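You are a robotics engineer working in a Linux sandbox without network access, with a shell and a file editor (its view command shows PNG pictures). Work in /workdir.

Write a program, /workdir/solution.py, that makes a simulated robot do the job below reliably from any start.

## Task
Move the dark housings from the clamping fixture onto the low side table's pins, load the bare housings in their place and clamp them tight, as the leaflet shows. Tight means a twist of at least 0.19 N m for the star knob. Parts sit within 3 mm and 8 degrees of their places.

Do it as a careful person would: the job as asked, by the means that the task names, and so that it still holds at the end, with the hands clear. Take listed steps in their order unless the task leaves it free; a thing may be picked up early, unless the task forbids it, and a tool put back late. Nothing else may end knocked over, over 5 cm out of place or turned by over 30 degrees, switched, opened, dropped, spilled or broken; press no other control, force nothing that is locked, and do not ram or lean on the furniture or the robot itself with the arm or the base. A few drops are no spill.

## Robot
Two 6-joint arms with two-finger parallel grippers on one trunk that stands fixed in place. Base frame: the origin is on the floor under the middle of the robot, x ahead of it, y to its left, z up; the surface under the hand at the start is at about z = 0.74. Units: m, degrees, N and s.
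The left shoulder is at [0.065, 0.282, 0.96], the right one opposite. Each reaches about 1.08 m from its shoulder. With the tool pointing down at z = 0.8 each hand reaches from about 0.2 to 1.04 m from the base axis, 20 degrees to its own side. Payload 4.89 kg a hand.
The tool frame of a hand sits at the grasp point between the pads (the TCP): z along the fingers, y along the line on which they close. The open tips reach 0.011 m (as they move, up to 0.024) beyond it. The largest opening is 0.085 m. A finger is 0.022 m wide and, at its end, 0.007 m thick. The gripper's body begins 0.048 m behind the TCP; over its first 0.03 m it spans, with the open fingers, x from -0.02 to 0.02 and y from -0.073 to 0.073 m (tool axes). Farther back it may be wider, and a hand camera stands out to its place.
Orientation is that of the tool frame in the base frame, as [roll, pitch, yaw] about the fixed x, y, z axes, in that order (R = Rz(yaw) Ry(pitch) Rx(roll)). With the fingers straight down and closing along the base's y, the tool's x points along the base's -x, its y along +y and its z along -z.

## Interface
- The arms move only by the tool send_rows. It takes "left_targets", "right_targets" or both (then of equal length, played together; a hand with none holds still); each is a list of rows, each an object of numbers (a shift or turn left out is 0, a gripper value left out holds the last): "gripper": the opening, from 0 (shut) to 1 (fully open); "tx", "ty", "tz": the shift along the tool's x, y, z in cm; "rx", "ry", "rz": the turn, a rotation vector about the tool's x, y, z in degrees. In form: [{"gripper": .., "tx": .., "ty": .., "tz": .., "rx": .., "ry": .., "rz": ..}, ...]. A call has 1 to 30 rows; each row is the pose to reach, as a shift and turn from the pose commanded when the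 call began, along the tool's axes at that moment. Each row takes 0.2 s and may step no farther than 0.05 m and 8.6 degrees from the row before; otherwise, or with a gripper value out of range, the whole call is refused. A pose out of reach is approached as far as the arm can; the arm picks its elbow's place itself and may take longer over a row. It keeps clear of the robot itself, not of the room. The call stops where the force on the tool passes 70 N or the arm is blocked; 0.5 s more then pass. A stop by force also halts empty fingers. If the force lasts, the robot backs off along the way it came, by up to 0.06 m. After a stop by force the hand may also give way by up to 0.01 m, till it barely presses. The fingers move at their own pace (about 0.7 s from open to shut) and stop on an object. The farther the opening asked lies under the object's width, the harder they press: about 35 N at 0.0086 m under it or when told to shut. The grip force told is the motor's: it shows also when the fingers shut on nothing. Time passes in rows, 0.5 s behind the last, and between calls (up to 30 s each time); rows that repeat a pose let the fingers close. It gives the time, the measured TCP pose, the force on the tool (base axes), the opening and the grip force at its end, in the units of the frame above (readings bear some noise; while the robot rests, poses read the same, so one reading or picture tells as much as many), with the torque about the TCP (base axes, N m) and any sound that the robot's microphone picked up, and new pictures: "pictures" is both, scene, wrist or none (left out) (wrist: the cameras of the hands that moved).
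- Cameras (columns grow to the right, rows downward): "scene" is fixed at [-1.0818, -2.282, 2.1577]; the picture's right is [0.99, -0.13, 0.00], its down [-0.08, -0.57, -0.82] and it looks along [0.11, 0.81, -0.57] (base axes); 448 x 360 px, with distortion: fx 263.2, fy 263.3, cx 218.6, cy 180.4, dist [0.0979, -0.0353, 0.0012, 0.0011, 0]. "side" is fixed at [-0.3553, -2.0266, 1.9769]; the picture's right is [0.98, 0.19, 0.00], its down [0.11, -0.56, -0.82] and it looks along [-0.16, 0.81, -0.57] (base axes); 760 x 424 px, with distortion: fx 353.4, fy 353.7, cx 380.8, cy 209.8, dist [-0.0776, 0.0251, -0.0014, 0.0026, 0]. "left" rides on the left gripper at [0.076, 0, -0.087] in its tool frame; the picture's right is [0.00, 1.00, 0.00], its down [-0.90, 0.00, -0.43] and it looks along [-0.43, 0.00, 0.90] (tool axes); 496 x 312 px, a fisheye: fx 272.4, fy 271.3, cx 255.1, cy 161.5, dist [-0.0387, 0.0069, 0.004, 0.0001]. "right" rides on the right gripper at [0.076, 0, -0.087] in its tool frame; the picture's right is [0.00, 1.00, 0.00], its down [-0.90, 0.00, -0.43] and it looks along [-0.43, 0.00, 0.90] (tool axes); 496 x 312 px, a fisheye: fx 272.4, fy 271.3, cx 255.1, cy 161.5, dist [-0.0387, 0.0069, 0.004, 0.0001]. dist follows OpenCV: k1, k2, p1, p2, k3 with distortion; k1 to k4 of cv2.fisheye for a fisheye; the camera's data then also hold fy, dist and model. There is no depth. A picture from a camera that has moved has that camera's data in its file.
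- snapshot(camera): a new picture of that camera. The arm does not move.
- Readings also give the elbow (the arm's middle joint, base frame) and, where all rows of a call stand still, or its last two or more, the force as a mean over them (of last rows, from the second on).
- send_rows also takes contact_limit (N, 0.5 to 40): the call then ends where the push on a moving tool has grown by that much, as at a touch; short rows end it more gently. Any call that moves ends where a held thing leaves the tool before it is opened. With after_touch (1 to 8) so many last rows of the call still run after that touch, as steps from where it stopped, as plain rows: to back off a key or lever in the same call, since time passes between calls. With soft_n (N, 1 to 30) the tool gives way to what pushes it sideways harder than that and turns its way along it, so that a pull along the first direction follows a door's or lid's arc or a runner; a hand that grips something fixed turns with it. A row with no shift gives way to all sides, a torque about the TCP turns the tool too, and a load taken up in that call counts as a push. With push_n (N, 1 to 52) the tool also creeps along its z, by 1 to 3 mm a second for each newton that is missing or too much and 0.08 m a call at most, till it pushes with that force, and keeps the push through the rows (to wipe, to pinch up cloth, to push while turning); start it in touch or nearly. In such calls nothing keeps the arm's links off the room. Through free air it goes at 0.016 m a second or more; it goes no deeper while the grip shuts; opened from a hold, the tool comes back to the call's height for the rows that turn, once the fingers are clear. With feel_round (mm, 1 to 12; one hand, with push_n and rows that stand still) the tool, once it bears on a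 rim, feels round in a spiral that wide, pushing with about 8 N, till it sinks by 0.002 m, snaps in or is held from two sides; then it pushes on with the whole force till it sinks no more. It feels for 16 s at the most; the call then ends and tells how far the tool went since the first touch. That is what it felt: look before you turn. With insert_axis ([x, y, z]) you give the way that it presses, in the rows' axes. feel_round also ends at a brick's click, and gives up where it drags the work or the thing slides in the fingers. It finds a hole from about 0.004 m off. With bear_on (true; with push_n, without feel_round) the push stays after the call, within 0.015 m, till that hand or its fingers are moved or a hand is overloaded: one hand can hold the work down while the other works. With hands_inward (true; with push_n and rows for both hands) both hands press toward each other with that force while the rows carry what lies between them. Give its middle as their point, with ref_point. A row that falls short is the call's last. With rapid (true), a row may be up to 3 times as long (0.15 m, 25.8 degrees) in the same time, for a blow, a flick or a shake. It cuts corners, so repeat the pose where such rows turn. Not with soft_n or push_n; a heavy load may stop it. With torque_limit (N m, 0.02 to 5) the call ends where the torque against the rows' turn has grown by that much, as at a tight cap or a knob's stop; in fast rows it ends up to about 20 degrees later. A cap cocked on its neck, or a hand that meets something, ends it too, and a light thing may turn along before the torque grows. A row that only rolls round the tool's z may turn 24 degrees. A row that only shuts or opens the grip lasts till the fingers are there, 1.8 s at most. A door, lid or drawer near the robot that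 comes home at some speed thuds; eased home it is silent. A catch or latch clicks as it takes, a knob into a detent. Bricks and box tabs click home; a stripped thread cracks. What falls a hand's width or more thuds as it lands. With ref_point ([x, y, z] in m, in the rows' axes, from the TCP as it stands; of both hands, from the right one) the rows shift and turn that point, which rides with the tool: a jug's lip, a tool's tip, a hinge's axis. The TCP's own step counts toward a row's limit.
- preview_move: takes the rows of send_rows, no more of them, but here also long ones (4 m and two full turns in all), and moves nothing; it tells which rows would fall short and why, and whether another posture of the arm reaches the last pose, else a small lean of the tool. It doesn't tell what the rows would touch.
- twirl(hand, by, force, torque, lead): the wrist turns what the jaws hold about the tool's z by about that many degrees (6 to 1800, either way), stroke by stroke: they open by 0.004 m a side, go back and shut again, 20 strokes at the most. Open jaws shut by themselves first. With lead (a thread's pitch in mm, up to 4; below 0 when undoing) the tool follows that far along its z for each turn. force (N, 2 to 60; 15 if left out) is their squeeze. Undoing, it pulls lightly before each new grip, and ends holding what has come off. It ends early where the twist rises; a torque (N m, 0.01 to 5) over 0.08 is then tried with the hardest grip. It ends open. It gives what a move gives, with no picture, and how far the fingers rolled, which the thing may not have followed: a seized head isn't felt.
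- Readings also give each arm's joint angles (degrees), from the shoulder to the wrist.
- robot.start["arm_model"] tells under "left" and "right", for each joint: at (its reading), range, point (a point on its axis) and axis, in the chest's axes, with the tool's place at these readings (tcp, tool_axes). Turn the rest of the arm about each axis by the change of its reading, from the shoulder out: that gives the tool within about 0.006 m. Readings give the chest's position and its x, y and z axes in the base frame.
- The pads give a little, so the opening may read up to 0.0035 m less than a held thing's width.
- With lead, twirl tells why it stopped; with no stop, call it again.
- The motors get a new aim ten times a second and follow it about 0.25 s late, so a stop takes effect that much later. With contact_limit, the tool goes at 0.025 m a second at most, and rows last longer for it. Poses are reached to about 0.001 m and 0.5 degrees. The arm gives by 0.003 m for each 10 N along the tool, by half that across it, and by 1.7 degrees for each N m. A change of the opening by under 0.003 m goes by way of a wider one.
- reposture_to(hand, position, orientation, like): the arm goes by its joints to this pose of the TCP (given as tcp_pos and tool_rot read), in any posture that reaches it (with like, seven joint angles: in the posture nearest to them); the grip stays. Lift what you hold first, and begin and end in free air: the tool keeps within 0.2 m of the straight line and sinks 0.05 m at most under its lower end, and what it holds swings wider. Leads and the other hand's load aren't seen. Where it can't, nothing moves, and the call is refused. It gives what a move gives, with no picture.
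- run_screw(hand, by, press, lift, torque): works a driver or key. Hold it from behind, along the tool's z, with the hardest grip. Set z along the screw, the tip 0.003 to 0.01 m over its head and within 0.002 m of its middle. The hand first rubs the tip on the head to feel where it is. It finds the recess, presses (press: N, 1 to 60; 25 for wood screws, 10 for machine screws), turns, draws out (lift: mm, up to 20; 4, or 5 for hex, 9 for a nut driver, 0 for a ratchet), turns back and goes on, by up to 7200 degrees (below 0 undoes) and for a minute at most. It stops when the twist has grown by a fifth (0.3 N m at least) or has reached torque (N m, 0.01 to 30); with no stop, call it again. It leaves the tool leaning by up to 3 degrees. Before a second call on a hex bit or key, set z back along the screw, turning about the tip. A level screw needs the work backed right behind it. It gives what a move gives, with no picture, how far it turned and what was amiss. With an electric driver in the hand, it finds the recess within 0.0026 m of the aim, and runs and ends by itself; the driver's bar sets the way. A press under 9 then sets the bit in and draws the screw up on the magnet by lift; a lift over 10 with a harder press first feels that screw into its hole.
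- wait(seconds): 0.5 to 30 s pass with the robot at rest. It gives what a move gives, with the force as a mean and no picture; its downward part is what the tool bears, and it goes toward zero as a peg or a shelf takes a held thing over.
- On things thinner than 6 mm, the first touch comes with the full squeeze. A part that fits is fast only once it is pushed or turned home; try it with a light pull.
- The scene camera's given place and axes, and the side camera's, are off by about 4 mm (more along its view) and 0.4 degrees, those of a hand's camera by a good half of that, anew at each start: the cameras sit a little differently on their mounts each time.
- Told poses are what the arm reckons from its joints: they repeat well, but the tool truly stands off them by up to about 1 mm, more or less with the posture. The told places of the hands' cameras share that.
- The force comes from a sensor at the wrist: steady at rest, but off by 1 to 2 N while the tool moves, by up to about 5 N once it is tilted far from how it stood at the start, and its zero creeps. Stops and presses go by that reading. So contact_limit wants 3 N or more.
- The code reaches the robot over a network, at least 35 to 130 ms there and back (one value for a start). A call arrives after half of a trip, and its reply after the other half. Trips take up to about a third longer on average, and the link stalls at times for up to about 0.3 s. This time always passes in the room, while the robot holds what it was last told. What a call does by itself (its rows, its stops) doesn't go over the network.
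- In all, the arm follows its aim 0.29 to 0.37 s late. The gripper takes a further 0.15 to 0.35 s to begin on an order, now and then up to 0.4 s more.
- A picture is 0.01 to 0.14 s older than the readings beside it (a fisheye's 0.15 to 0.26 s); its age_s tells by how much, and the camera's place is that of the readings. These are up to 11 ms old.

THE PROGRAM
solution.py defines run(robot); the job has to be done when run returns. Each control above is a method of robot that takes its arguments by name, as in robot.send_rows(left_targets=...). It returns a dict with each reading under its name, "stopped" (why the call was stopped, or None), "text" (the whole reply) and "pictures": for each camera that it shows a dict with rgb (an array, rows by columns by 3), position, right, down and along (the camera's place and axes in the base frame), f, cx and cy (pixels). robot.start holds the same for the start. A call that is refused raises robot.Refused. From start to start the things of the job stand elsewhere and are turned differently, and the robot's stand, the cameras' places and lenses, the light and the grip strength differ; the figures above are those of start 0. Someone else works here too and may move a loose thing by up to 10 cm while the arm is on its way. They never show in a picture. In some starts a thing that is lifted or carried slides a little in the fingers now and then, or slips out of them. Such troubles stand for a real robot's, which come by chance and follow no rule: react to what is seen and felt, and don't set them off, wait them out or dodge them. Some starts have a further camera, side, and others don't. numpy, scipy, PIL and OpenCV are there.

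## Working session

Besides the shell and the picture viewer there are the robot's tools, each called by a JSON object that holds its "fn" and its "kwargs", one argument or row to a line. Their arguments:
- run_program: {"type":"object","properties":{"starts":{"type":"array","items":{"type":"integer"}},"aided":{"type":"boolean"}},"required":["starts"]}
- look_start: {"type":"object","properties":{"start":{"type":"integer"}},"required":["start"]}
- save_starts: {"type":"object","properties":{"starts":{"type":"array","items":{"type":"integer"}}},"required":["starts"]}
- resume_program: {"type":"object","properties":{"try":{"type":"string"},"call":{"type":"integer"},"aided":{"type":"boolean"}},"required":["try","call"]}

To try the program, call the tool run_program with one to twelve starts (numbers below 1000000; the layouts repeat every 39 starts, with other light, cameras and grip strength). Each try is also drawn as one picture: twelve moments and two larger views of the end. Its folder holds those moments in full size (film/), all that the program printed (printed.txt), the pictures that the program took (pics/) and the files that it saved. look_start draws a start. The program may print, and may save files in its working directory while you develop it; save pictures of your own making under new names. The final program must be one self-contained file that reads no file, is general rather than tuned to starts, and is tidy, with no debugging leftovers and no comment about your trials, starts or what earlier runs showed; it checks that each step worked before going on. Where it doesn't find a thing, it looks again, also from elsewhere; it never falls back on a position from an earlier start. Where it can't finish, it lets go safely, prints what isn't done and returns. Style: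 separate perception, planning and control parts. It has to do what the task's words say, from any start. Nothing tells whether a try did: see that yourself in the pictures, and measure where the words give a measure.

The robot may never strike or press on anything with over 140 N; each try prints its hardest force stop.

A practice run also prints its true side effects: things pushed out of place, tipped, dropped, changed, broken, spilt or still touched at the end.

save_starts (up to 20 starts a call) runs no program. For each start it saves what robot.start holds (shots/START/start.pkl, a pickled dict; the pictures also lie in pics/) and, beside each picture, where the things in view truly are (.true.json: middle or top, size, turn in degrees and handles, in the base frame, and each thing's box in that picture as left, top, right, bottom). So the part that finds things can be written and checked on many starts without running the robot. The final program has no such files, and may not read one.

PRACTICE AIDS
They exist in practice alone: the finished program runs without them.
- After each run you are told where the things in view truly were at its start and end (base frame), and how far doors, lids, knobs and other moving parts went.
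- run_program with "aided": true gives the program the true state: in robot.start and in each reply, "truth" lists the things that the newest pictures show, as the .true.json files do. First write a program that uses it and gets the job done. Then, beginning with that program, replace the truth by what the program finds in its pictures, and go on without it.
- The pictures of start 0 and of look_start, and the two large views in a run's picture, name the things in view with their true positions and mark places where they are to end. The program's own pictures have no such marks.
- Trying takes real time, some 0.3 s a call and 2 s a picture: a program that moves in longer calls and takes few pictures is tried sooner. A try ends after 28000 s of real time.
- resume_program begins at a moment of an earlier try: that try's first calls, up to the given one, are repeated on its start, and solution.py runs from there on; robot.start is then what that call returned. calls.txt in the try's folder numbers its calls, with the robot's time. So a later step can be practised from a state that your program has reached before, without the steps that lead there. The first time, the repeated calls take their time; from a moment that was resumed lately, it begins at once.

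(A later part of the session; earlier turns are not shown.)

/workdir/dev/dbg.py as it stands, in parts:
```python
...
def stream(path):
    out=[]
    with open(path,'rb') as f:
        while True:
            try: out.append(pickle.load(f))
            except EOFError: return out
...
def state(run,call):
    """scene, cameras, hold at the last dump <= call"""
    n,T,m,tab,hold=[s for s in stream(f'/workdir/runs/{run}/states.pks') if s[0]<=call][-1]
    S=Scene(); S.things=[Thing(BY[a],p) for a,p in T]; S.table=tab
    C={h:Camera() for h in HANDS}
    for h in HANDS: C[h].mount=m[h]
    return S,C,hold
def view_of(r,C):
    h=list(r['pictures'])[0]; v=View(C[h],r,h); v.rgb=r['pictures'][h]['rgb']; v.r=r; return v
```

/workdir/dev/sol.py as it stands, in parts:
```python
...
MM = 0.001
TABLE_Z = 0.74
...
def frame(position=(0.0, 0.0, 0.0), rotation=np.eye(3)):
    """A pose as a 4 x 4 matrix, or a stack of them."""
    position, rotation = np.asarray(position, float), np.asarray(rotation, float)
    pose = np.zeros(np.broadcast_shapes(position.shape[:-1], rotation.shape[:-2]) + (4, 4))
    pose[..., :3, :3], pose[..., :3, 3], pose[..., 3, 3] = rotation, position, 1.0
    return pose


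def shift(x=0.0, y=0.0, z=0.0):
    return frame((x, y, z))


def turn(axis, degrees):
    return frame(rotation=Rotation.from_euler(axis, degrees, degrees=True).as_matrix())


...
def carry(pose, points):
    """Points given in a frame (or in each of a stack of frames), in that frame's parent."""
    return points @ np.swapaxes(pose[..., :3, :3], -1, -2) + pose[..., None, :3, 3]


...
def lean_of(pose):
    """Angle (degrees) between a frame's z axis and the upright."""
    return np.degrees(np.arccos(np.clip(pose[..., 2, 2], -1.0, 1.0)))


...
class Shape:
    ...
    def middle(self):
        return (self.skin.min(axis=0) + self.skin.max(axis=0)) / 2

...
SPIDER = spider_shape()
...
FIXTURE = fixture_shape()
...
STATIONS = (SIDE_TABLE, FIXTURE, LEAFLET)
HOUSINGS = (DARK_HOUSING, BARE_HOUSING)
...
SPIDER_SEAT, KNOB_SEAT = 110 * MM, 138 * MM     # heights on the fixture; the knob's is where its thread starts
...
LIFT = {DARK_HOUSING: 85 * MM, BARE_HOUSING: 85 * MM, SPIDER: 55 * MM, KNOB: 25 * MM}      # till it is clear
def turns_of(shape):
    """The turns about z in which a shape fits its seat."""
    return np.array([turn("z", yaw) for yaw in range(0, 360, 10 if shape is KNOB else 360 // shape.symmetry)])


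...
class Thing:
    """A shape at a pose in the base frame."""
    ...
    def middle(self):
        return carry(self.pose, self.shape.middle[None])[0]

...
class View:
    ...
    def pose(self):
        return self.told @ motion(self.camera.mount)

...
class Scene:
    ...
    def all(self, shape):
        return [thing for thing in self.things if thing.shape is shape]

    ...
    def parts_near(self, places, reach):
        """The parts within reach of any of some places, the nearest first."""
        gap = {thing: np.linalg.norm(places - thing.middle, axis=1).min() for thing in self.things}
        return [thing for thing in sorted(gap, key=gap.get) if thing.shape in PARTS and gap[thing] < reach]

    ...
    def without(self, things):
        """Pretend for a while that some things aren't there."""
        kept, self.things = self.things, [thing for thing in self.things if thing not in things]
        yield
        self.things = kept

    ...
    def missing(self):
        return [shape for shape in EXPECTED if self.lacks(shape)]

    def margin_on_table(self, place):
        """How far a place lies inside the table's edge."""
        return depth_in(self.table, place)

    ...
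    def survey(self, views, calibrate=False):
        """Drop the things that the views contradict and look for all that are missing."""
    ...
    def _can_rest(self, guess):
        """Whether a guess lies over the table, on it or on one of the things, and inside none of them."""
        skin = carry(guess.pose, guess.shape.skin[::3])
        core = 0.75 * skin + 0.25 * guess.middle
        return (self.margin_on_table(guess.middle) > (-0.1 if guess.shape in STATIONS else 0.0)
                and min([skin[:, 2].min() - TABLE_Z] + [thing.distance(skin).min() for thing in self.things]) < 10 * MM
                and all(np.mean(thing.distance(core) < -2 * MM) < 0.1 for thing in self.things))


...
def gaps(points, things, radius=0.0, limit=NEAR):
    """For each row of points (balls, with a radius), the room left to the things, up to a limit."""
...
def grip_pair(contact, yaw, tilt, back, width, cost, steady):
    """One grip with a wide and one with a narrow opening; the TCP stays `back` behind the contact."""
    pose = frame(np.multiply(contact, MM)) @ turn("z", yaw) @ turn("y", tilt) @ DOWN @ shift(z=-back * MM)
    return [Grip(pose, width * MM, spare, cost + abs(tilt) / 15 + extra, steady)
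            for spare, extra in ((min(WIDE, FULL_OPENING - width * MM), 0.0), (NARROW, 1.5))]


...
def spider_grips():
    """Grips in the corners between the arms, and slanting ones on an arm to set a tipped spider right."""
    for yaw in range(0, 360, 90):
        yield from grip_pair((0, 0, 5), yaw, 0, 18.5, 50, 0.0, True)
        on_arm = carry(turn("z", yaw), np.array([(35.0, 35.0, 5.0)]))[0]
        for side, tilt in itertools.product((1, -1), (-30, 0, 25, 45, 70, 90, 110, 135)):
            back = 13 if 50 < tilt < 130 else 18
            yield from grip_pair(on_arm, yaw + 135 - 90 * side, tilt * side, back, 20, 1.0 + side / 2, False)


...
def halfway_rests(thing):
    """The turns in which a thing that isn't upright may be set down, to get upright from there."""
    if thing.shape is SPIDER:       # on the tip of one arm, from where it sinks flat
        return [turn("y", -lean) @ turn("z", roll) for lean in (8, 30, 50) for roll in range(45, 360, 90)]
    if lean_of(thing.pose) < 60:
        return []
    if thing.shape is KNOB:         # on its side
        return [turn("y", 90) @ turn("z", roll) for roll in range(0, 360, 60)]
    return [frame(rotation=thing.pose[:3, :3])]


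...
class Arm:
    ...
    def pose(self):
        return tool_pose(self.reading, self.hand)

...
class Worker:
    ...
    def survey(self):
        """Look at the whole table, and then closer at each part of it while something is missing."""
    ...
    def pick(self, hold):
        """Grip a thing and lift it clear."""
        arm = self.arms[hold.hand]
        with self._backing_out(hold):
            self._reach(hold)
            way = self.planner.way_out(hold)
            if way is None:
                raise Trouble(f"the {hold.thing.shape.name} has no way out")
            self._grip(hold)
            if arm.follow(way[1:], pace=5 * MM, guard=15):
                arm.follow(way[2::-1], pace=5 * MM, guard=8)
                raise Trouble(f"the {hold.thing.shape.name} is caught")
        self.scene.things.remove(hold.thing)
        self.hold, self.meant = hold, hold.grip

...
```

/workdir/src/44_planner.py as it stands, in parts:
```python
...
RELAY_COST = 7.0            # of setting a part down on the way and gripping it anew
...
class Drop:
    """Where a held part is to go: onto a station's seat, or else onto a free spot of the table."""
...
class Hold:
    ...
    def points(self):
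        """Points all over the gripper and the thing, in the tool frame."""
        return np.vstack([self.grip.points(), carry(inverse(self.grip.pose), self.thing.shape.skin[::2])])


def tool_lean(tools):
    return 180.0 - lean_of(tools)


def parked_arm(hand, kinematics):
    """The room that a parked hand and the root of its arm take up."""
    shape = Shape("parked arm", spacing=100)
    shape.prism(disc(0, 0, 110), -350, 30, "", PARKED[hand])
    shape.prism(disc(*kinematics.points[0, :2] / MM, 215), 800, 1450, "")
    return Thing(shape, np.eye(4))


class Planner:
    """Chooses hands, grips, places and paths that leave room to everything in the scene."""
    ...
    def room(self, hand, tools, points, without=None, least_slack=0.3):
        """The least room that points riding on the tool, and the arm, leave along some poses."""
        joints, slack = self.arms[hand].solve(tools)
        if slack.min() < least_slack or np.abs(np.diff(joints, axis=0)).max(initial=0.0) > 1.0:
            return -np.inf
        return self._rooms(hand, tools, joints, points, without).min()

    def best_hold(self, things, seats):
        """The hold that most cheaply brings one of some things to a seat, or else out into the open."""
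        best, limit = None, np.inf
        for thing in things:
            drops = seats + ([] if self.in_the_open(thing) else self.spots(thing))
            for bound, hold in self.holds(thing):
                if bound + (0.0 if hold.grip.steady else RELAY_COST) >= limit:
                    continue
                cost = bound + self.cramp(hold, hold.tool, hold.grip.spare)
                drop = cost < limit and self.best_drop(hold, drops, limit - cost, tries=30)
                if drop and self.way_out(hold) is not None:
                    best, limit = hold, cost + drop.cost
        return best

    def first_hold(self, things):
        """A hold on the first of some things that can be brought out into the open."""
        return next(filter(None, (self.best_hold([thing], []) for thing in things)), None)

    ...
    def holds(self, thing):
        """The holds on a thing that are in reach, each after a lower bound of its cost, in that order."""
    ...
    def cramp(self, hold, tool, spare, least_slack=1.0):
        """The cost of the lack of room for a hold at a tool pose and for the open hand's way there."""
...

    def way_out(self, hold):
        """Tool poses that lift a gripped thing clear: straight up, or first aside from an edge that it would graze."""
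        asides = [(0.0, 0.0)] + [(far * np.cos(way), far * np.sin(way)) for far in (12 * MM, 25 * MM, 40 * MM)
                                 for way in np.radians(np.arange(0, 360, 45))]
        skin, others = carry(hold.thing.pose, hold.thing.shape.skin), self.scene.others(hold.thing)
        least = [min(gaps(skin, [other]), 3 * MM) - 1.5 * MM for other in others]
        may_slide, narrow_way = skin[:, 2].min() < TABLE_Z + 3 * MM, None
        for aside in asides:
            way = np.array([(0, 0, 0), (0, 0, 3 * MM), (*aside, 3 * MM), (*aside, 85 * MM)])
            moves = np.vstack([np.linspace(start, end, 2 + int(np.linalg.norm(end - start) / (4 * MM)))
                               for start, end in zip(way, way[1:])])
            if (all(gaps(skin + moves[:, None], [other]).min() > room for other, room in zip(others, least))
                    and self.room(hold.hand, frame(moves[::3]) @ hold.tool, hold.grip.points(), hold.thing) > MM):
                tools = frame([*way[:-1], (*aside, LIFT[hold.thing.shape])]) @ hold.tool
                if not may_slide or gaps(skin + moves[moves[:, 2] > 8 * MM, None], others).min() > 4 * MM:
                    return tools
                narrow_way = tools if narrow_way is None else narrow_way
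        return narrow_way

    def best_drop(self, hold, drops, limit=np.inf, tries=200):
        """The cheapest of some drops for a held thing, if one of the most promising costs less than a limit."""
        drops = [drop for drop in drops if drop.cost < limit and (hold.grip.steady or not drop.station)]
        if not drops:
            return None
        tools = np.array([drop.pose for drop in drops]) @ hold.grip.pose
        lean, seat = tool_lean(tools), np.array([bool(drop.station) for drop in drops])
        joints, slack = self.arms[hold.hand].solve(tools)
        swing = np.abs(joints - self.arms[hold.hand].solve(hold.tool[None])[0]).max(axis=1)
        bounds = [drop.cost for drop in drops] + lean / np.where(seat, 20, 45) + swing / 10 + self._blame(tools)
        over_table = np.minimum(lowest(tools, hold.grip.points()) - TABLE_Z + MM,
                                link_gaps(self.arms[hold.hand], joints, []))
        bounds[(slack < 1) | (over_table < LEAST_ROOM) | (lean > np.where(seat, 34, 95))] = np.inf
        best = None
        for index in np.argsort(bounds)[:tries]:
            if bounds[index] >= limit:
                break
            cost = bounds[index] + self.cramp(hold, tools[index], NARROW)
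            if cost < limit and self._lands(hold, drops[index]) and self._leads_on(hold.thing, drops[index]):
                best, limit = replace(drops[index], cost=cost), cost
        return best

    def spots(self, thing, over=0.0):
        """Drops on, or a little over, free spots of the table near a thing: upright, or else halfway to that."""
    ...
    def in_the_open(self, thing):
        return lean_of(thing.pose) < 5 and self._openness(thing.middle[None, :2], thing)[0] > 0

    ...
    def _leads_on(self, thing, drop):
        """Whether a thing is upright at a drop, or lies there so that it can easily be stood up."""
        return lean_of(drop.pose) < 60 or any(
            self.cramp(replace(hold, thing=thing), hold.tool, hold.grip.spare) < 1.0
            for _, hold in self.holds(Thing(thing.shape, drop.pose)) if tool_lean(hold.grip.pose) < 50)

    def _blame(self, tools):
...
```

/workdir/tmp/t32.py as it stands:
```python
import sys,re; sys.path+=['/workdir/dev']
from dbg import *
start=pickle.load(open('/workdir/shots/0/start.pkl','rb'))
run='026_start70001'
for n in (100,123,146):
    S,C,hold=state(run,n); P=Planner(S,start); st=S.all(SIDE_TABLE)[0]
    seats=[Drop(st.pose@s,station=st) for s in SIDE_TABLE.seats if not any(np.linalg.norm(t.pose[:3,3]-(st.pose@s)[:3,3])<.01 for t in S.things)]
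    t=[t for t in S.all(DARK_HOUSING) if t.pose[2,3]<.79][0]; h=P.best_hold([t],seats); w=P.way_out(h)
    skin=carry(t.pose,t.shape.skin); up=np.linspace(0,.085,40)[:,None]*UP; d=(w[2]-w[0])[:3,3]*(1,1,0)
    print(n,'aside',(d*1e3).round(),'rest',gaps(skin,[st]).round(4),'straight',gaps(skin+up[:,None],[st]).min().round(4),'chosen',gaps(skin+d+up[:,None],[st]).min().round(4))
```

View /workdir/tmp/m.png

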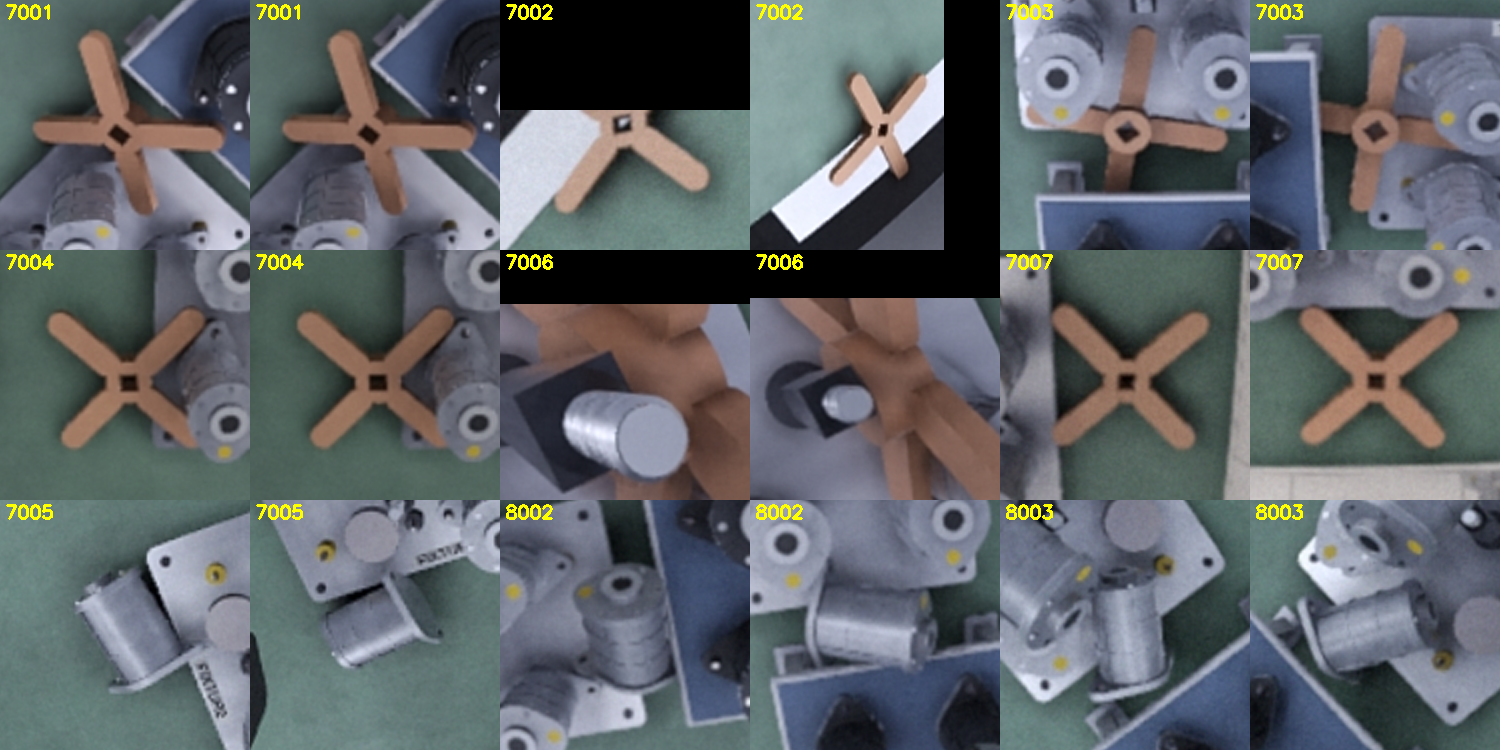

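```bash
cd /workdir; python3 - <<'EOF'
def sub(p,a,b):
    s=open(p).read(); assert s.count(a)==1,(p,a); open(p,'w').write(s.replace(a,b))
sub('src/42_grips.py','''        yield from grip_pair((0, 0, 5), yaw, 0, 18.5, 50, 0.0, True)
''','''        yield from grip_pair((0, 0, 5), yaw, 0, 18.5, 50, 0.0, True)
        yield from grip_pair((0, 0, 5), yaw, 180, 16, 50, -3.0, False)
''')
sub('src/42_grips.py','(-30, 0, 25, 45, 70, 90, 110, 135))','(-30, 0, 25, 45, 70, 90, 110, 135, 157, 180))')
sub('src/42_grips.py','''    if thing.shape is SPIDER:       # on the tip of one arm, from where it sinks flat
        return [turn("y", -lean) @ turn("z", roll) for lean in (8, 30, 50) for roll in range(45, 360, 90)]
''','''    if thing.shape is SPIDER:       # on the tip of one arm, from where it sinks flat, or upside down
        return [turn("y", -lean) @ turn("z", roll) for lean in (8, 30, 50, 180) for roll in range(45, 360, 90)]
''')
p='src/44_planner.py'
sub(p,'''            for _, hold in self.holds(Thing(thing.shape, drop.pose)) if tool_lean(hold.grip.pose) < 50)''',
'''            for _, hold in self.holds(Thing(thing.shape, drop.pose))
            if tool_lean(hold.grip.pose) < max(lean_of(drop.pose) - 40, 50))''')
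s=open(p).read(); i=s.index('    def way_out('); j=s.index('    def best_drop(')
s=s[:i]+'''    def ways_out(self, thing):
        """Shifts that take a thing straight up, or first aside from an edge; those that graze nothing come first."""
        asides = [(0.0, 0.0)] + [(far * np.cos(way), far * np.sin(way)) for far in (12 * MM, 25 * MM, 40 * MM)
                                 for way in np.radians(np.arange(0, 360, 45))]
        skin, others = carry(thing.pose, thing.shape.skin), self.scene.others(thing)
        least = [min(gaps(skin, [other]), 3 * MM) - 1.5 * MM for other in others]
        may_slide, narrow_ways = skin[:, 2].min() < TABLE_Z + 3 * MM, []
        for aside in asides:
            way = np.array([(0, 0, 0), (0, 0, 3 * MM), (*aside, 3 * MM), (*aside, 85 * MM)])
            moves = filled_in(way, 4 * MM)
            if all(gaps(skin + moves[:, None], [other]).min() > room for other, room in zip(others, least)):
                if may_slide and gaps(skin + moves[moves[:, 2] > 8 * MM, None], others).min() < 4 * MM:
                    narrow_ways.append(way)
                else:
                    yield way
        yield from narrow_ways

    def way_out(self, hold, ways):
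        """Tool poses that lift a gripped thing clear, along the first of some ways that has room for the hand."""
        for way in ways:
            if self.room(hold.hand, frame(filled_in(way, 12 * MM)) @ hold.tool, hold.grip.points(), hold.thing) > MM:
                return frame([*way[:-1], (*way[-1, :2], LIFT[hold.thing.shape])]) @ hold.tool
        return None

'''+s[j:]
i=s.index('    def best_hold('); j=s.index('    def first_hold(')
s=s[:i]+'''    def best_hold(self, things, seats, patience=60):
        """The hold that most cheaply brings one of some things to a seat, or else out into the open."""
        best, limit = None, np.inf
        for thing in things:
            drops = seats + ([] if self.in_the_open(thing) else self.spots(thing))
            ways, dead_ends = list(self.ways_out(thing)), 0
            for bound, hold in self.holds(thing) if ways else []:
                if bound + (0.0 if hold.grip.steady else RELAY_COST) >= limit or dead_ends > patience:
                    continue
                cost = bound + self.cramp(hold, hold.tool, hold.grip.spare)
                drop = cost < limit and self.best_drop(hold, drops, limit - cost, tries=30)
                if drop and self.way_out(hold, ways) is not None:
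                    best, limit = hold, cost + drop.cost
                dead_ends += cost < limit == np.inf
        return best

'''+s[j:]
s=s.replace('''def parked_arm(''','''def filled_in(corners, spacing):
    """Points all along the lines between some corners."""
    return np.vstack([np.linspace(start, end, 2 + int(np.linalg.norm(end - start) / spacing))
                      for start, end in zip(corners, corners[1:])])


def parked_arm(''')
open(p,'w').write(s)
sub('src/52_worker.py','self.planner.way_out(hold)','self.planner.way_out(hold, self.planner.ways_out(hold.thing))')
sub('src/34_scene.py','(-0.1 if guess.shape in STATIONS else 0.0)','(-0.1 if guess.shape in STATIONS else -guess.shape.radius / 3)')
EOF
python3 build.py; grep -n "way_out" tmp/t9.py tmp/t32.py dev/*.py | grep -v sol.py; cat > tmp/t53.py <<'EOF'
import sys,pickle,time; sys.path+=['/workdir/dev','/workdir/tmp']
from dbg import *
def plan(P,S,t):
    fx=S.all(FIXTURE)[0]; seats=[Drop(p,station=fx) for p in fx.pose@shift(z=SPIDER_SEAT)@turns_of(SPIDER)] if t.shape is SPIDER else []
    t0=time.time(); h=P.best_hold([t],seats); s=f'{t.shape.name} {t.middle.round(3)} lean {lean_of(t.pose):.0f} ways {len(list(P.ways_out(t)))}'
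    if not h: print('  ',s,f'NONE {time.time()-t0:.0f}s',flush=True); return
    with S.without([t]): d=P.best_drop(h,seats if h.grip.steady else []) or P.best_drop(h,P.spots(t))
    print('  ',s,h.hand,f'tilt {180-lean_of(h.grip.pose):.0f} w {h.grip.width:.3f} tool {tool_lean(h.tool):.0f} ->',d and (d.pose[:3,3].round(3),f'lean {lean_of(d.pose):.0f} tool {tool_lean(d.pose@h.grip.pose):.0f}'),f'{time.time()-t0:.0f}s',flush=True)
    return d
if __name__=='__main__':
  for s in map(int,sys.argv[1:]):
    run=f'031_start{s}'; start=stream(f'/workdir/runs/{run}/log.pks')[0]; S,C,hold=state(run,9999); P=Planner(S,start); print(s)
    if not S.all(SPIDER):
        L=[r for r in stream(f'/workdir/runs/{run}/log.pks') if r['pictures']][-28:]; V=[view_of(r,C) for r in L]
        print('  margin',S.margin_on_table(np.array([.241,-.19])))
        for t in S.things: t.seated=t.shape in HOUSINGS
        for W in (V[:10],V[10:13],V[13:16]):
            S.survey(W); print('  missing',[m.name for m in S.missing()])
    for sp in S.all(SPIDER):
        for _ in range(3):
            d=plan(P,S,sp)
            if not d:
                for o in S.parts_near([sp.middle],.13)[1:]: plan(P,S,o)
            if not d or d.station: break
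            sp.pose=d.pose if lean_of(d.pose)>60 else shift(*d.pose[:2,3],TABLE_Z)
EOF
export OMP_NUM_THREADS=1 OPENBLAS_NUM_THREADS=1; (timeout 500 python3 tmp/t53.py 7001 7002 7004 7007 > tmp/a.txt 2>&1 & timeout 500 python3 tmp/t53.py 7003 7006 > tmp/b.txt 2>&1; wait); cat tmp/a.txt tmp/b.txt | cut -c1-190
```

```text
1972 lines
tmp/t9.py:22:            d=P.best_drop(k,D+P.spots(k.thing)); w=P.way_out(k); k.cost=k.grip.cost+P.cramp(k,k.tool,k.grip.spare)+d.cost
tmp/t32.py:8:    t=[t for t in S.all(DARK_HOUSING) if t.pose[2,3]<.79][0]; h=P.best_hold([t],seats); w=P.way_out(h)
7001
   spider [ 0.651 -0.271  0.78 ] lean 152 ways 1 NONE 2s
   bare housing [ 0.626 -0.201  0.808] lean 0 ways 0 NONE 2s
   dark housing [ 0.643 -0.374  0.851] lean 0 ways 4 right tilt 0 w 0.050 tool 0 -> (array([ 0.83, -0.54,  0.74]), 'lean 0 tool 0') 12s
7002
  margin -0.0041143919491126515
  missing []
  missing []
  missing []
   spider [ 0.24 -0.19  0.75] lean 179 ways 25 left tilt 135 w 0.020 tool 46 -> (array([ 0.387, -0.086,  0.801]), 'lean 50 tool 85') 2s
   spider [ 0.387 -0.086  0.75 ] lean 0 ways 25 right tilt 0 w 0.050 tool 0 -> (array([ 0.625, -0.199,  0.85 ]), 'lean 0 tool 0') 1s
7004
   spider [ 0.837 -0.239  0.752] lean 176 ways 10 right tilt 180 w 0.050 tool 4 -> (array([ 0.74, -0.03,  0.76]), 'lean 180 tool 0') 3s
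   spider [ 0.74 -0.03  0.75] lean 180 ways 25 right tilt 135 w 0.020 tool 45 -> (array([0.507, 0.026, 0.801]), 'lean 50 tool 85') 5s
   spider [0.507 0.026 0.75 ] lean 0 ways 25 right tilt 0 w 0.050 tool 0 -> (array([ 0.723, -0.299,  0.85 ]), 'lean 0 tool 0') 1s
7007
   spider [ 0.83  -0.275  0.751] lean 178 ways 20 right tilt 180 w 0.050 tool 2 -> (array([ 0.74, -0.03,  0.76]), 'lean 180 tool 0') 4s
   spider [ 0.74 -0.03  0.75] lean 180 ways 25 right tilt 135 w 0.020 tool 45 -> (array([ 0.507, -0.004,  0.801]), 'lean 50 tool 85') 4s
   spider [ 0.507 -0.004  0.75 ] lean 0 ways 25 right tilt 0 w 0.050 tool 0 -> (array([ 0.675, -0.3  ,  0.85 ]), 'lean 0 tool 0') 1s
7003
   spider [ 0.566 -0.421  0.764] lean 0 ways 0 NONE 1s
   bare housing [ 0.525 -0.353  0.809] lean 0 ways 1 right tilt 0 w 0.050 tool 0 -> (array([ 0.38, -0.12,  0.74]), 'lean 0 tool 0') 14s
   bare housing [ 0.625 -0.353  0.81 ] lean 0 ways 1 right tilt 0 w 0.050 tool 0 -> (array([ 0.62, -0.06,  0.74]), 'lean 0 tool 0') 12s
7006
   spider [ 0.704 -0.155  0.825] lean 97 ways 2 NONE 2s
   bare housing [ 0.725 -0.204  0.808] lean 0 ways 0 NONE 2s
   bare housing [ 0.726 -0.097  0.809] lean 1 ways 0 NONE 2s
```

```bash
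cd /workdir; ls; md5sum solution.py final_v3.py; wc -l src/*.py
```

```text
build.py
dev
final_v1.py
final_v2.py
final_v3.py
pics
runs
shots
solution.py
src
src_bak10
src_bak6
src_bak7
src_bak8
src_bak9
start0
tmp
97d2abb327690454467e6577615fca01  solution.py
97d2abb327690454467e6577615fca01  final_v3.py
   29 src/00_head.py
  102 src/10_geometry.py
  289 src/20_shapes.py
  103 src/30_views.py
  200 src/32_fitting.py
  233 src/34_scene.py
  101 src/40_kinematics.py
   85 src/42_grips.py
  278 src/44_planner.py
   90 src/50_control.py
  301 src/52_worker.py
  139 src/60_job.py
 1950 total
```

```bash
cd /workdir; diff -ru src_bak10 src | head -400
```

```text
diff -ru src_bak10/34_scene.py src/34_scene.py
--- src_bak10/34_scene.py	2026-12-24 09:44:57.571552245 +0000
+++ src/34_scene.py	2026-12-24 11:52:09.484246497 +0000
@@ -59,10 +59,11 @@
             for height in heights for yaw in np.arange(0, 360 / shape.symmetry, yaw_step)]
 
 
-def lying(shape, heights, roll, yaws):
-    """Poses of a shape on its side, with its middle at heights (mm) and the given way of it facing down."""
-    return [shift(z=TABLE_Z + height * MM) @ turn("z", yaw) @ turn("y", 90) @ turn("z", -roll) @ shift(*-shape.middle)
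-            for height in heights for yaw in yaws]
+def tipped(shape, lean, heights, ways, rolls):
+    """Poses of a shape that leans toward some ways, rolled about its axis, with its middle at heights (mm)."""
+    poses = [shift(z=TABLE_Z + height * MM) @ turn("z", way) @ turn("y", lean) @ turn("z", roll) @ shift(*-shape.middle)
+             for height, way, roll in itertools.product(heights, ways, rolls)]
+    return [pose for pose in poses if lowest(pose, shape.skin) > TABLE_Z - 8 * MM]
 
 
 def resting_ways(shape, usual):
@@ -73,19 +74,23 @@
     if usual:
         return [standing(shape, 15, (0, 13, 26, 66)) if shape in HOUSINGS else standing(shape, 10)]
     if shape in HOUSINGS:
-        tilts = [(0, 0, 0, 16 * np.cos(way), 16 * np.sin(way), 0) for way in np.radians(np.arange(0, 360, 60))]
-        leaning = [nudged(rest, np.radians(tilt), rest[:3, 3] + 42 * MM * UP)
-                   for rest in standing(shape, 20, (8,)) for tilt in tilts]
-        return [leaning] + [lying(shape, (27, 47, 95), roll, yaws) for roll in (61, -61, 121, -121) for yaws in halves]
+        return [tipped(shape, 16, [50], range(0, 360, 60), range(0, 360, 20))] + [
+            tipped(shape, 90, (27, 47, 95), ways, [roll]) for roll in (61, -61, 121, -121) for ways in halves]
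     raised = [standing(shape, 10, heights) for heights in ((14, 26), (63, 75), (110, 120, 132), (145, 153))]
-    return raised + [lying(shape, (18, 36, 82), 0, yaws) for yaws in halves if shape is KNOB]
+    if shape is KNOB:
+        return raised + [tipped(shape, 90, (18, 36, 82), ways, [0]) for ways in halves]
+    return raised + [tipped(shape, lean, range(20, 150, 12), ways[::2], (0, 30, 60))
+                     for lean in (20, 42, 64, 84) for ways in halves]
 
 
-def usual_play(shape):
+def usual_play(thing):
     """How far the pose of a thing that was just found may be off."""
-    if shape in STATIONS:
+    if thing.shape in STATIONS:
         return play((8, 8, 0.05), (0.02, 0.02, 3))
-    return play((4, 4, 4), (9, 9, 10)) if shape in HOUSINGS else play((4, 4, 2), (2, 2, 8))
+    if thing.shape in HOUSINGS:
+        return play((4, 4, 4), (9, 9, 10))
+    tipped_spider = thing.shape is SPIDER and 10 < lean_of(thing.pose) < 170
+    return play((5, 5, 6), (12, 12, 12)) if tipped_spider else play((4, 4, 2), (2, 2, 8))
 
 
 def raised_to(thing, height):
@@ -145,7 +150,7 @@
 
     def settle(self, thing, views, spread=None):
         """Fit a thing of roughly known pose to views; returns how well it fits."""
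-        spread = usual_play(thing.shape) if spread is None else spread
+        spread = usual_play(thing) if spread is None else spread
         views, others = best_views(thing, views, self.things), self.others(thing)
         reaches = (9, 6, 4, 3, 2) if thing.shape is LEAFLET else (4, 3, 2, 2)
 
@@ -179,7 +184,7 @@
                     self._look_for(kinds, usual, overhead, least)
                 free = [thing for thing in self.things if calibrate or thing not in known]
                 if free:
-                    plays = {thing: usual_play(thing.shape) for thing in free}
+                    plays = {thing: usual_play(thing) for thing in free}
                     fit_edges(plays, views, self.things, (5, 4, 3, 2, 2), cameras)
             self.things = [thing for thing in self.things if thing in known or self.fit(thing, views) > self.GOOD_FIT]
             if not self.missing():
@@ -223,6 +228,6 @@
         """Whether a guess lies over the table, on it or on one of the things, and inside none of them."""
         skin = carry(guess.pose, guess.shape.skin[::3])
         core = 0.75 * skin + 0.25 * guess.middle
-        return (self.margin_on_table(guess.middle) > (-0.1 if guess.shape in STATIONS else 0.0)
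+        return (self.margin_on_table(guess.middle) > (-0.1 if guess.shape in STATIONS else -guess.shape.radius / 3)
                 and min([skin[:, 2].min() - TABLE_Z] + [thing.distance(skin).min() for thing in self.things]) < 10 * MM
                 and all(np.mean(thing.distance(core) < -2 * MM) < 0.1 for thing in self.things))
diff -ru src_bak10/42_grips.py src/42_grips.py
--- src_bak10/42_grips.py	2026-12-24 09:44:57.571600937 +0000
+++ src/42_grips.py	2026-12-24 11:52:09.482112492 +0000
@@ -50,12 +50,14 @@
 
 
 def spider_grips():
-    """Grips in the corners between the arms, and slanting ones on an arm to turn the spider over."""
+    """Grips in the corners between the arms, and slanting ones on an arm to set a tipped spider right."""
     for yaw in range(0, 360, 90):
         yield from grip_pair((0, 0, 5), yaw, 0, 18.5, 50, 0.0, True)
+        yield from grip_pair((0, 0, 5), yaw, 180, 16, 50, -3.0, False)
         on_arm = carry(turn("z", yaw), np.array([(35.0, 35.0, 5.0)]))[0]
-        for side in (1, -1):
-            yield from grip_pair(on_arm, yaw + 135 - 90 * side, 135 * side, 18, 20, 1.0 + side / 2, False)
+        for side, tilt in itertools.product((1, -1), (-30, 0, 25, 45, 70, 90, 110, 135, 157, 180)):
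+            back = 13 if 50 < tilt < 130 else 18
+            yield from grip_pair(on_arm, yaw + 135 - 90 * side, tilt * side, back, 20, 1.0 + side / 2, False)
 
 
 @cache
@@ -68,10 +70,12 @@
 
 def halfway_rests(thing):
     """The turns in which a thing that isn't upright may be set down, to get upright from there."""
+    if thing.shape is SPIDER:       # on the tip of one arm, from where it sinks flat, or upside down
+        return [turn("y", -lean) @ turn("z", roll) for lean in (8, 30, 50, 180) for roll in range(45, 360, 90)]
+    if lean_of(thing.pose) < 60:
+        return []
     if thing.shape is KNOB:         # on its side
         return [turn("y", 90) @ turn("z", roll) for roll in range(0, 360, 60)]
-    if thing.shape is SPIDER:       # on the tip of one arm, from where it sinks flat
-        return [turn("y", -50) @ turn("z", roll) for roll in range(45, 360, 90)]
     return [frame(rotation=thing.pose[:3, :3])]
 
 
diff -ru src_bak10/44_planner.py src/44_planner.py
--- src_bak10/44_planner.py	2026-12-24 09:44:57.571639062 +0000
+++ src/44_planner.py	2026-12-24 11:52:09.482743419 +0000
@@ -37,6 +37,12 @@
     return 180.0 - lean_of(tools)
 
 
+def filled_in(corners, spacing):
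+    """Points all along the lines between some corners."""
+    return np.vstack([np.linspace(start, end, 2 + int(np.linalg.norm(end - start) / spacing))
+                      for start, end in zip(corners, corners[1:])])
+
+
 def parked_arm(hand, kinematics):
     """The room that a parked hand and the root of its arm take up."""
     shape = Shape("parked arm", spacing=100)
@@ -66,18 +72,20 @@
             return -np.inf
         return self._rooms(hand, tools, joints, points, without).min()
 
-    def best_hold(self, things, seats):
+    def best_hold(self, things, seats, patience=60):
         """The hold that most cheaply brings one of some things to a seat, or else out into the open."""
         best, limit = None, np.inf
         for thing in things:
             drops = seats + ([] if self.in_the_open(thing) else self.spots(thing))
-            for bound, hold in self.holds(thing):
-                if bound + (0.0 if hold.grip.steady else RELAY_COST) >= limit:
+            ways, dead_ends = list(self.ways_out(thing)), 0
+            for bound, hold in self.holds(thing) if ways else []:
+                if bound + (0.0 if hold.grip.steady else RELAY_COST) >= limit or dead_ends > patience:
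                     continue
                 cost = bound + self.cramp(hold, hold.tool, hold.grip.spare)
                 drop = cost < limit and self.best_drop(hold, drops, limit - cost, tries=30)
-                if drop and self.way_out(hold) is not None:
+                if drop and self.way_out(hold, ways) is not None:
                     best, limit = hold, cost + drop.cost
+                dead_ends += cost < limit == np.inf
         return best
 
     def first_hold(self, things):
@@ -111,24 +119,29 @@
             room = min(room, self.room(hold.hand, tool @ APPROACH, opened, hold.thing, least_slack))
         return max(AMPLE_ROOM - room, 0.0) / (3 * MM) if room > LEAST_ROOM else np.inf
 
-    def way_out(self, hold):
-        """Tool poses that lift a gripped thing clear: straight up, or first aside from an edge that it would graze."""
+    def ways_out(self, thing):
+        """Shifts that take a thing straight up, or first aside from an edge; those that graze nothing come first."""
         asides = [(0.0, 0.0)] + [(far * np.cos(way), far * np.sin(way)) for far in (12 * MM, 25 * MM, 40 * MM)
                                  for way in np.radians(np.arange(0, 360, 45))]
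-        skin, others = carry(hold.thing.pose, hold.thing.shape.skin), self.scene.others(hold.thing)
+        skin, others = carry(thing.pose, thing.shape.skin), self.scene.others(thing)
         least = [min(gaps(skin, [other]), 3 * MM) - 1.5 * MM for other in others]
-        may_slide, narrow_way = skin[:, 2].min() < TABLE_Z + 3 * MM, None
+        may_slide, narrow_ways = skin[:, 2].min() < TABLE_Z + 3 * MM, []
         for aside in asides:
             way = np.array([(0, 0, 0), (0, 0, 3 * MM), (*aside, 3 * MM), (*aside, 85 * MM)])
-            moves = np.vstack([np.linspace(start, end, 2 + int(np.linalg.norm(end - start) / (4 * MM)))
-                               for start, end in zip(way, way[1:])])
-            if (all(gaps(skin + moves[:, None], [other]).min() > room for other, room in zip(others, least))
-                    and self.room(hold.hand, frame(moves[::3]) @ hold.tool, hold.grip.points(), hold.thing) > MM):
-                tools = frame([*way[:-1], (*aside, LIFT[hold.thing.shape])]) @ hold.tool
-                if not may_slide or gaps(skin + moves[moves[:, 2] > 8 * MM, None], others).min() > 4 * MM:
-                    return tools
-                narrow_way = tools if narrow_way is None else narrow_way
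-        return narrow_way
+            moves = filled_in(way, 4 * MM)
+            if all(gaps(skin + moves[:, None], [other]).min() > room for other, room in zip(others, least)):
+                if may_slide and gaps(skin + moves[moves[:, 2] > 8 * MM, None], others).min() < 4 * MM:
+                    narrow_ways.append(way)
+                else:
+                    yield way
+        yield from narrow_ways
+
+    def way_out(self, hold, ways):
+        """Tool poses that lift a gripped thing clear, along the first of some ways that has room for the hand."""
+        for way in ways:
+            if self.room(hold.hand, frame(filled_in(way, 12 * MM)) @ hold.tool, hold.grip.points(), hold.thing) > MM:
+                return frame([*way[:-1], (*way[-1, :2], LIFT[hold.thing.shape])]) @ hold.tool
+        return None
 
     def best_drop(self, hold, drops, limit=np.inf, tries=200):
         """The cheapest of some drops for a held thing, if one of the most promising costs less than a limit."""
@@ -160,10 +173,9 @@
             return []
         costs = RELAY_COST + 3.0 * np.linalg.norm(places - thing.middle[:2], axis=1)
         costs += np.maximum(40 * MM - self._openness(places, thing), 0.0) / (12 * MM)
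-        rests = [(0.0, np.eye(4))] + [(RELAY_COST, rest) for rest in halfway_rests(thing) if lean_of(thing.pose) > 60]
         drops = []
-        for extra, rest in rests:
-            rest = rest @ shift(*-thing.shape.middle)
+        for rest in [np.eye(4)] + (halfway_rests(thing) if lean_of(thing.pose) > 5 else []):
+            rest, extra = rest @ shift(*-thing.shape.middle), RELAY_COST * lean_of(rest) / 90
             rest = shift(z=TABLE_Z + over - lowest(rest, thing.shape.skin)) @ rest
             turned = [turn("z", yaw) @ rest for yaw in range(0, 360, 30)]
             drops += [Drop(shift(*places[index]) @ pose, costs[index] + extra)
@@ -244,7 +256,8 @@
         """Whether a thing is upright at a drop, or lies there so that it can easily be stood up."""
         return lean_of(drop.pose) < 60 or any(
             self.cramp(replace(hold, thing=thing), hold.tool, hold.grip.spare) < 1.0
-            for _, hold in self.holds(Thing(thing.shape, drop.pose)) if tool_lean(hold.grip.pose) < 50)
+            for _, hold in self.holds(Thing(thing.shape, drop.pose))
+            if tool_lean(hold.grip.pose) < max(lean_of(drop.pose) - 40, 50))
 
     def _blame(self, tools):
         """An extra cost for tool poses like those at which something went wrong."""
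diff -ru src_bak10/52_worker.py src/52_worker.py
--- src_bak10/52_worker.py	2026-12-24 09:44:57.571693916 +0000
+++ src/52_worker.py	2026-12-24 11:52:09.483824148 +0000
@@ -58,7 +58,7 @@
         arm = self.arms[hold.hand]
         with self._backing_out(hold):
             self._reach(hold)
-            way = self.planner.way_out(hold)
+            way = self.planner.way_out(hold, self.planner.ways_out(hold.thing))
             if way is None:
                 raise Trouble(f"the {hold.thing.shape.name} has no way out")
             self._grip(hold)
```

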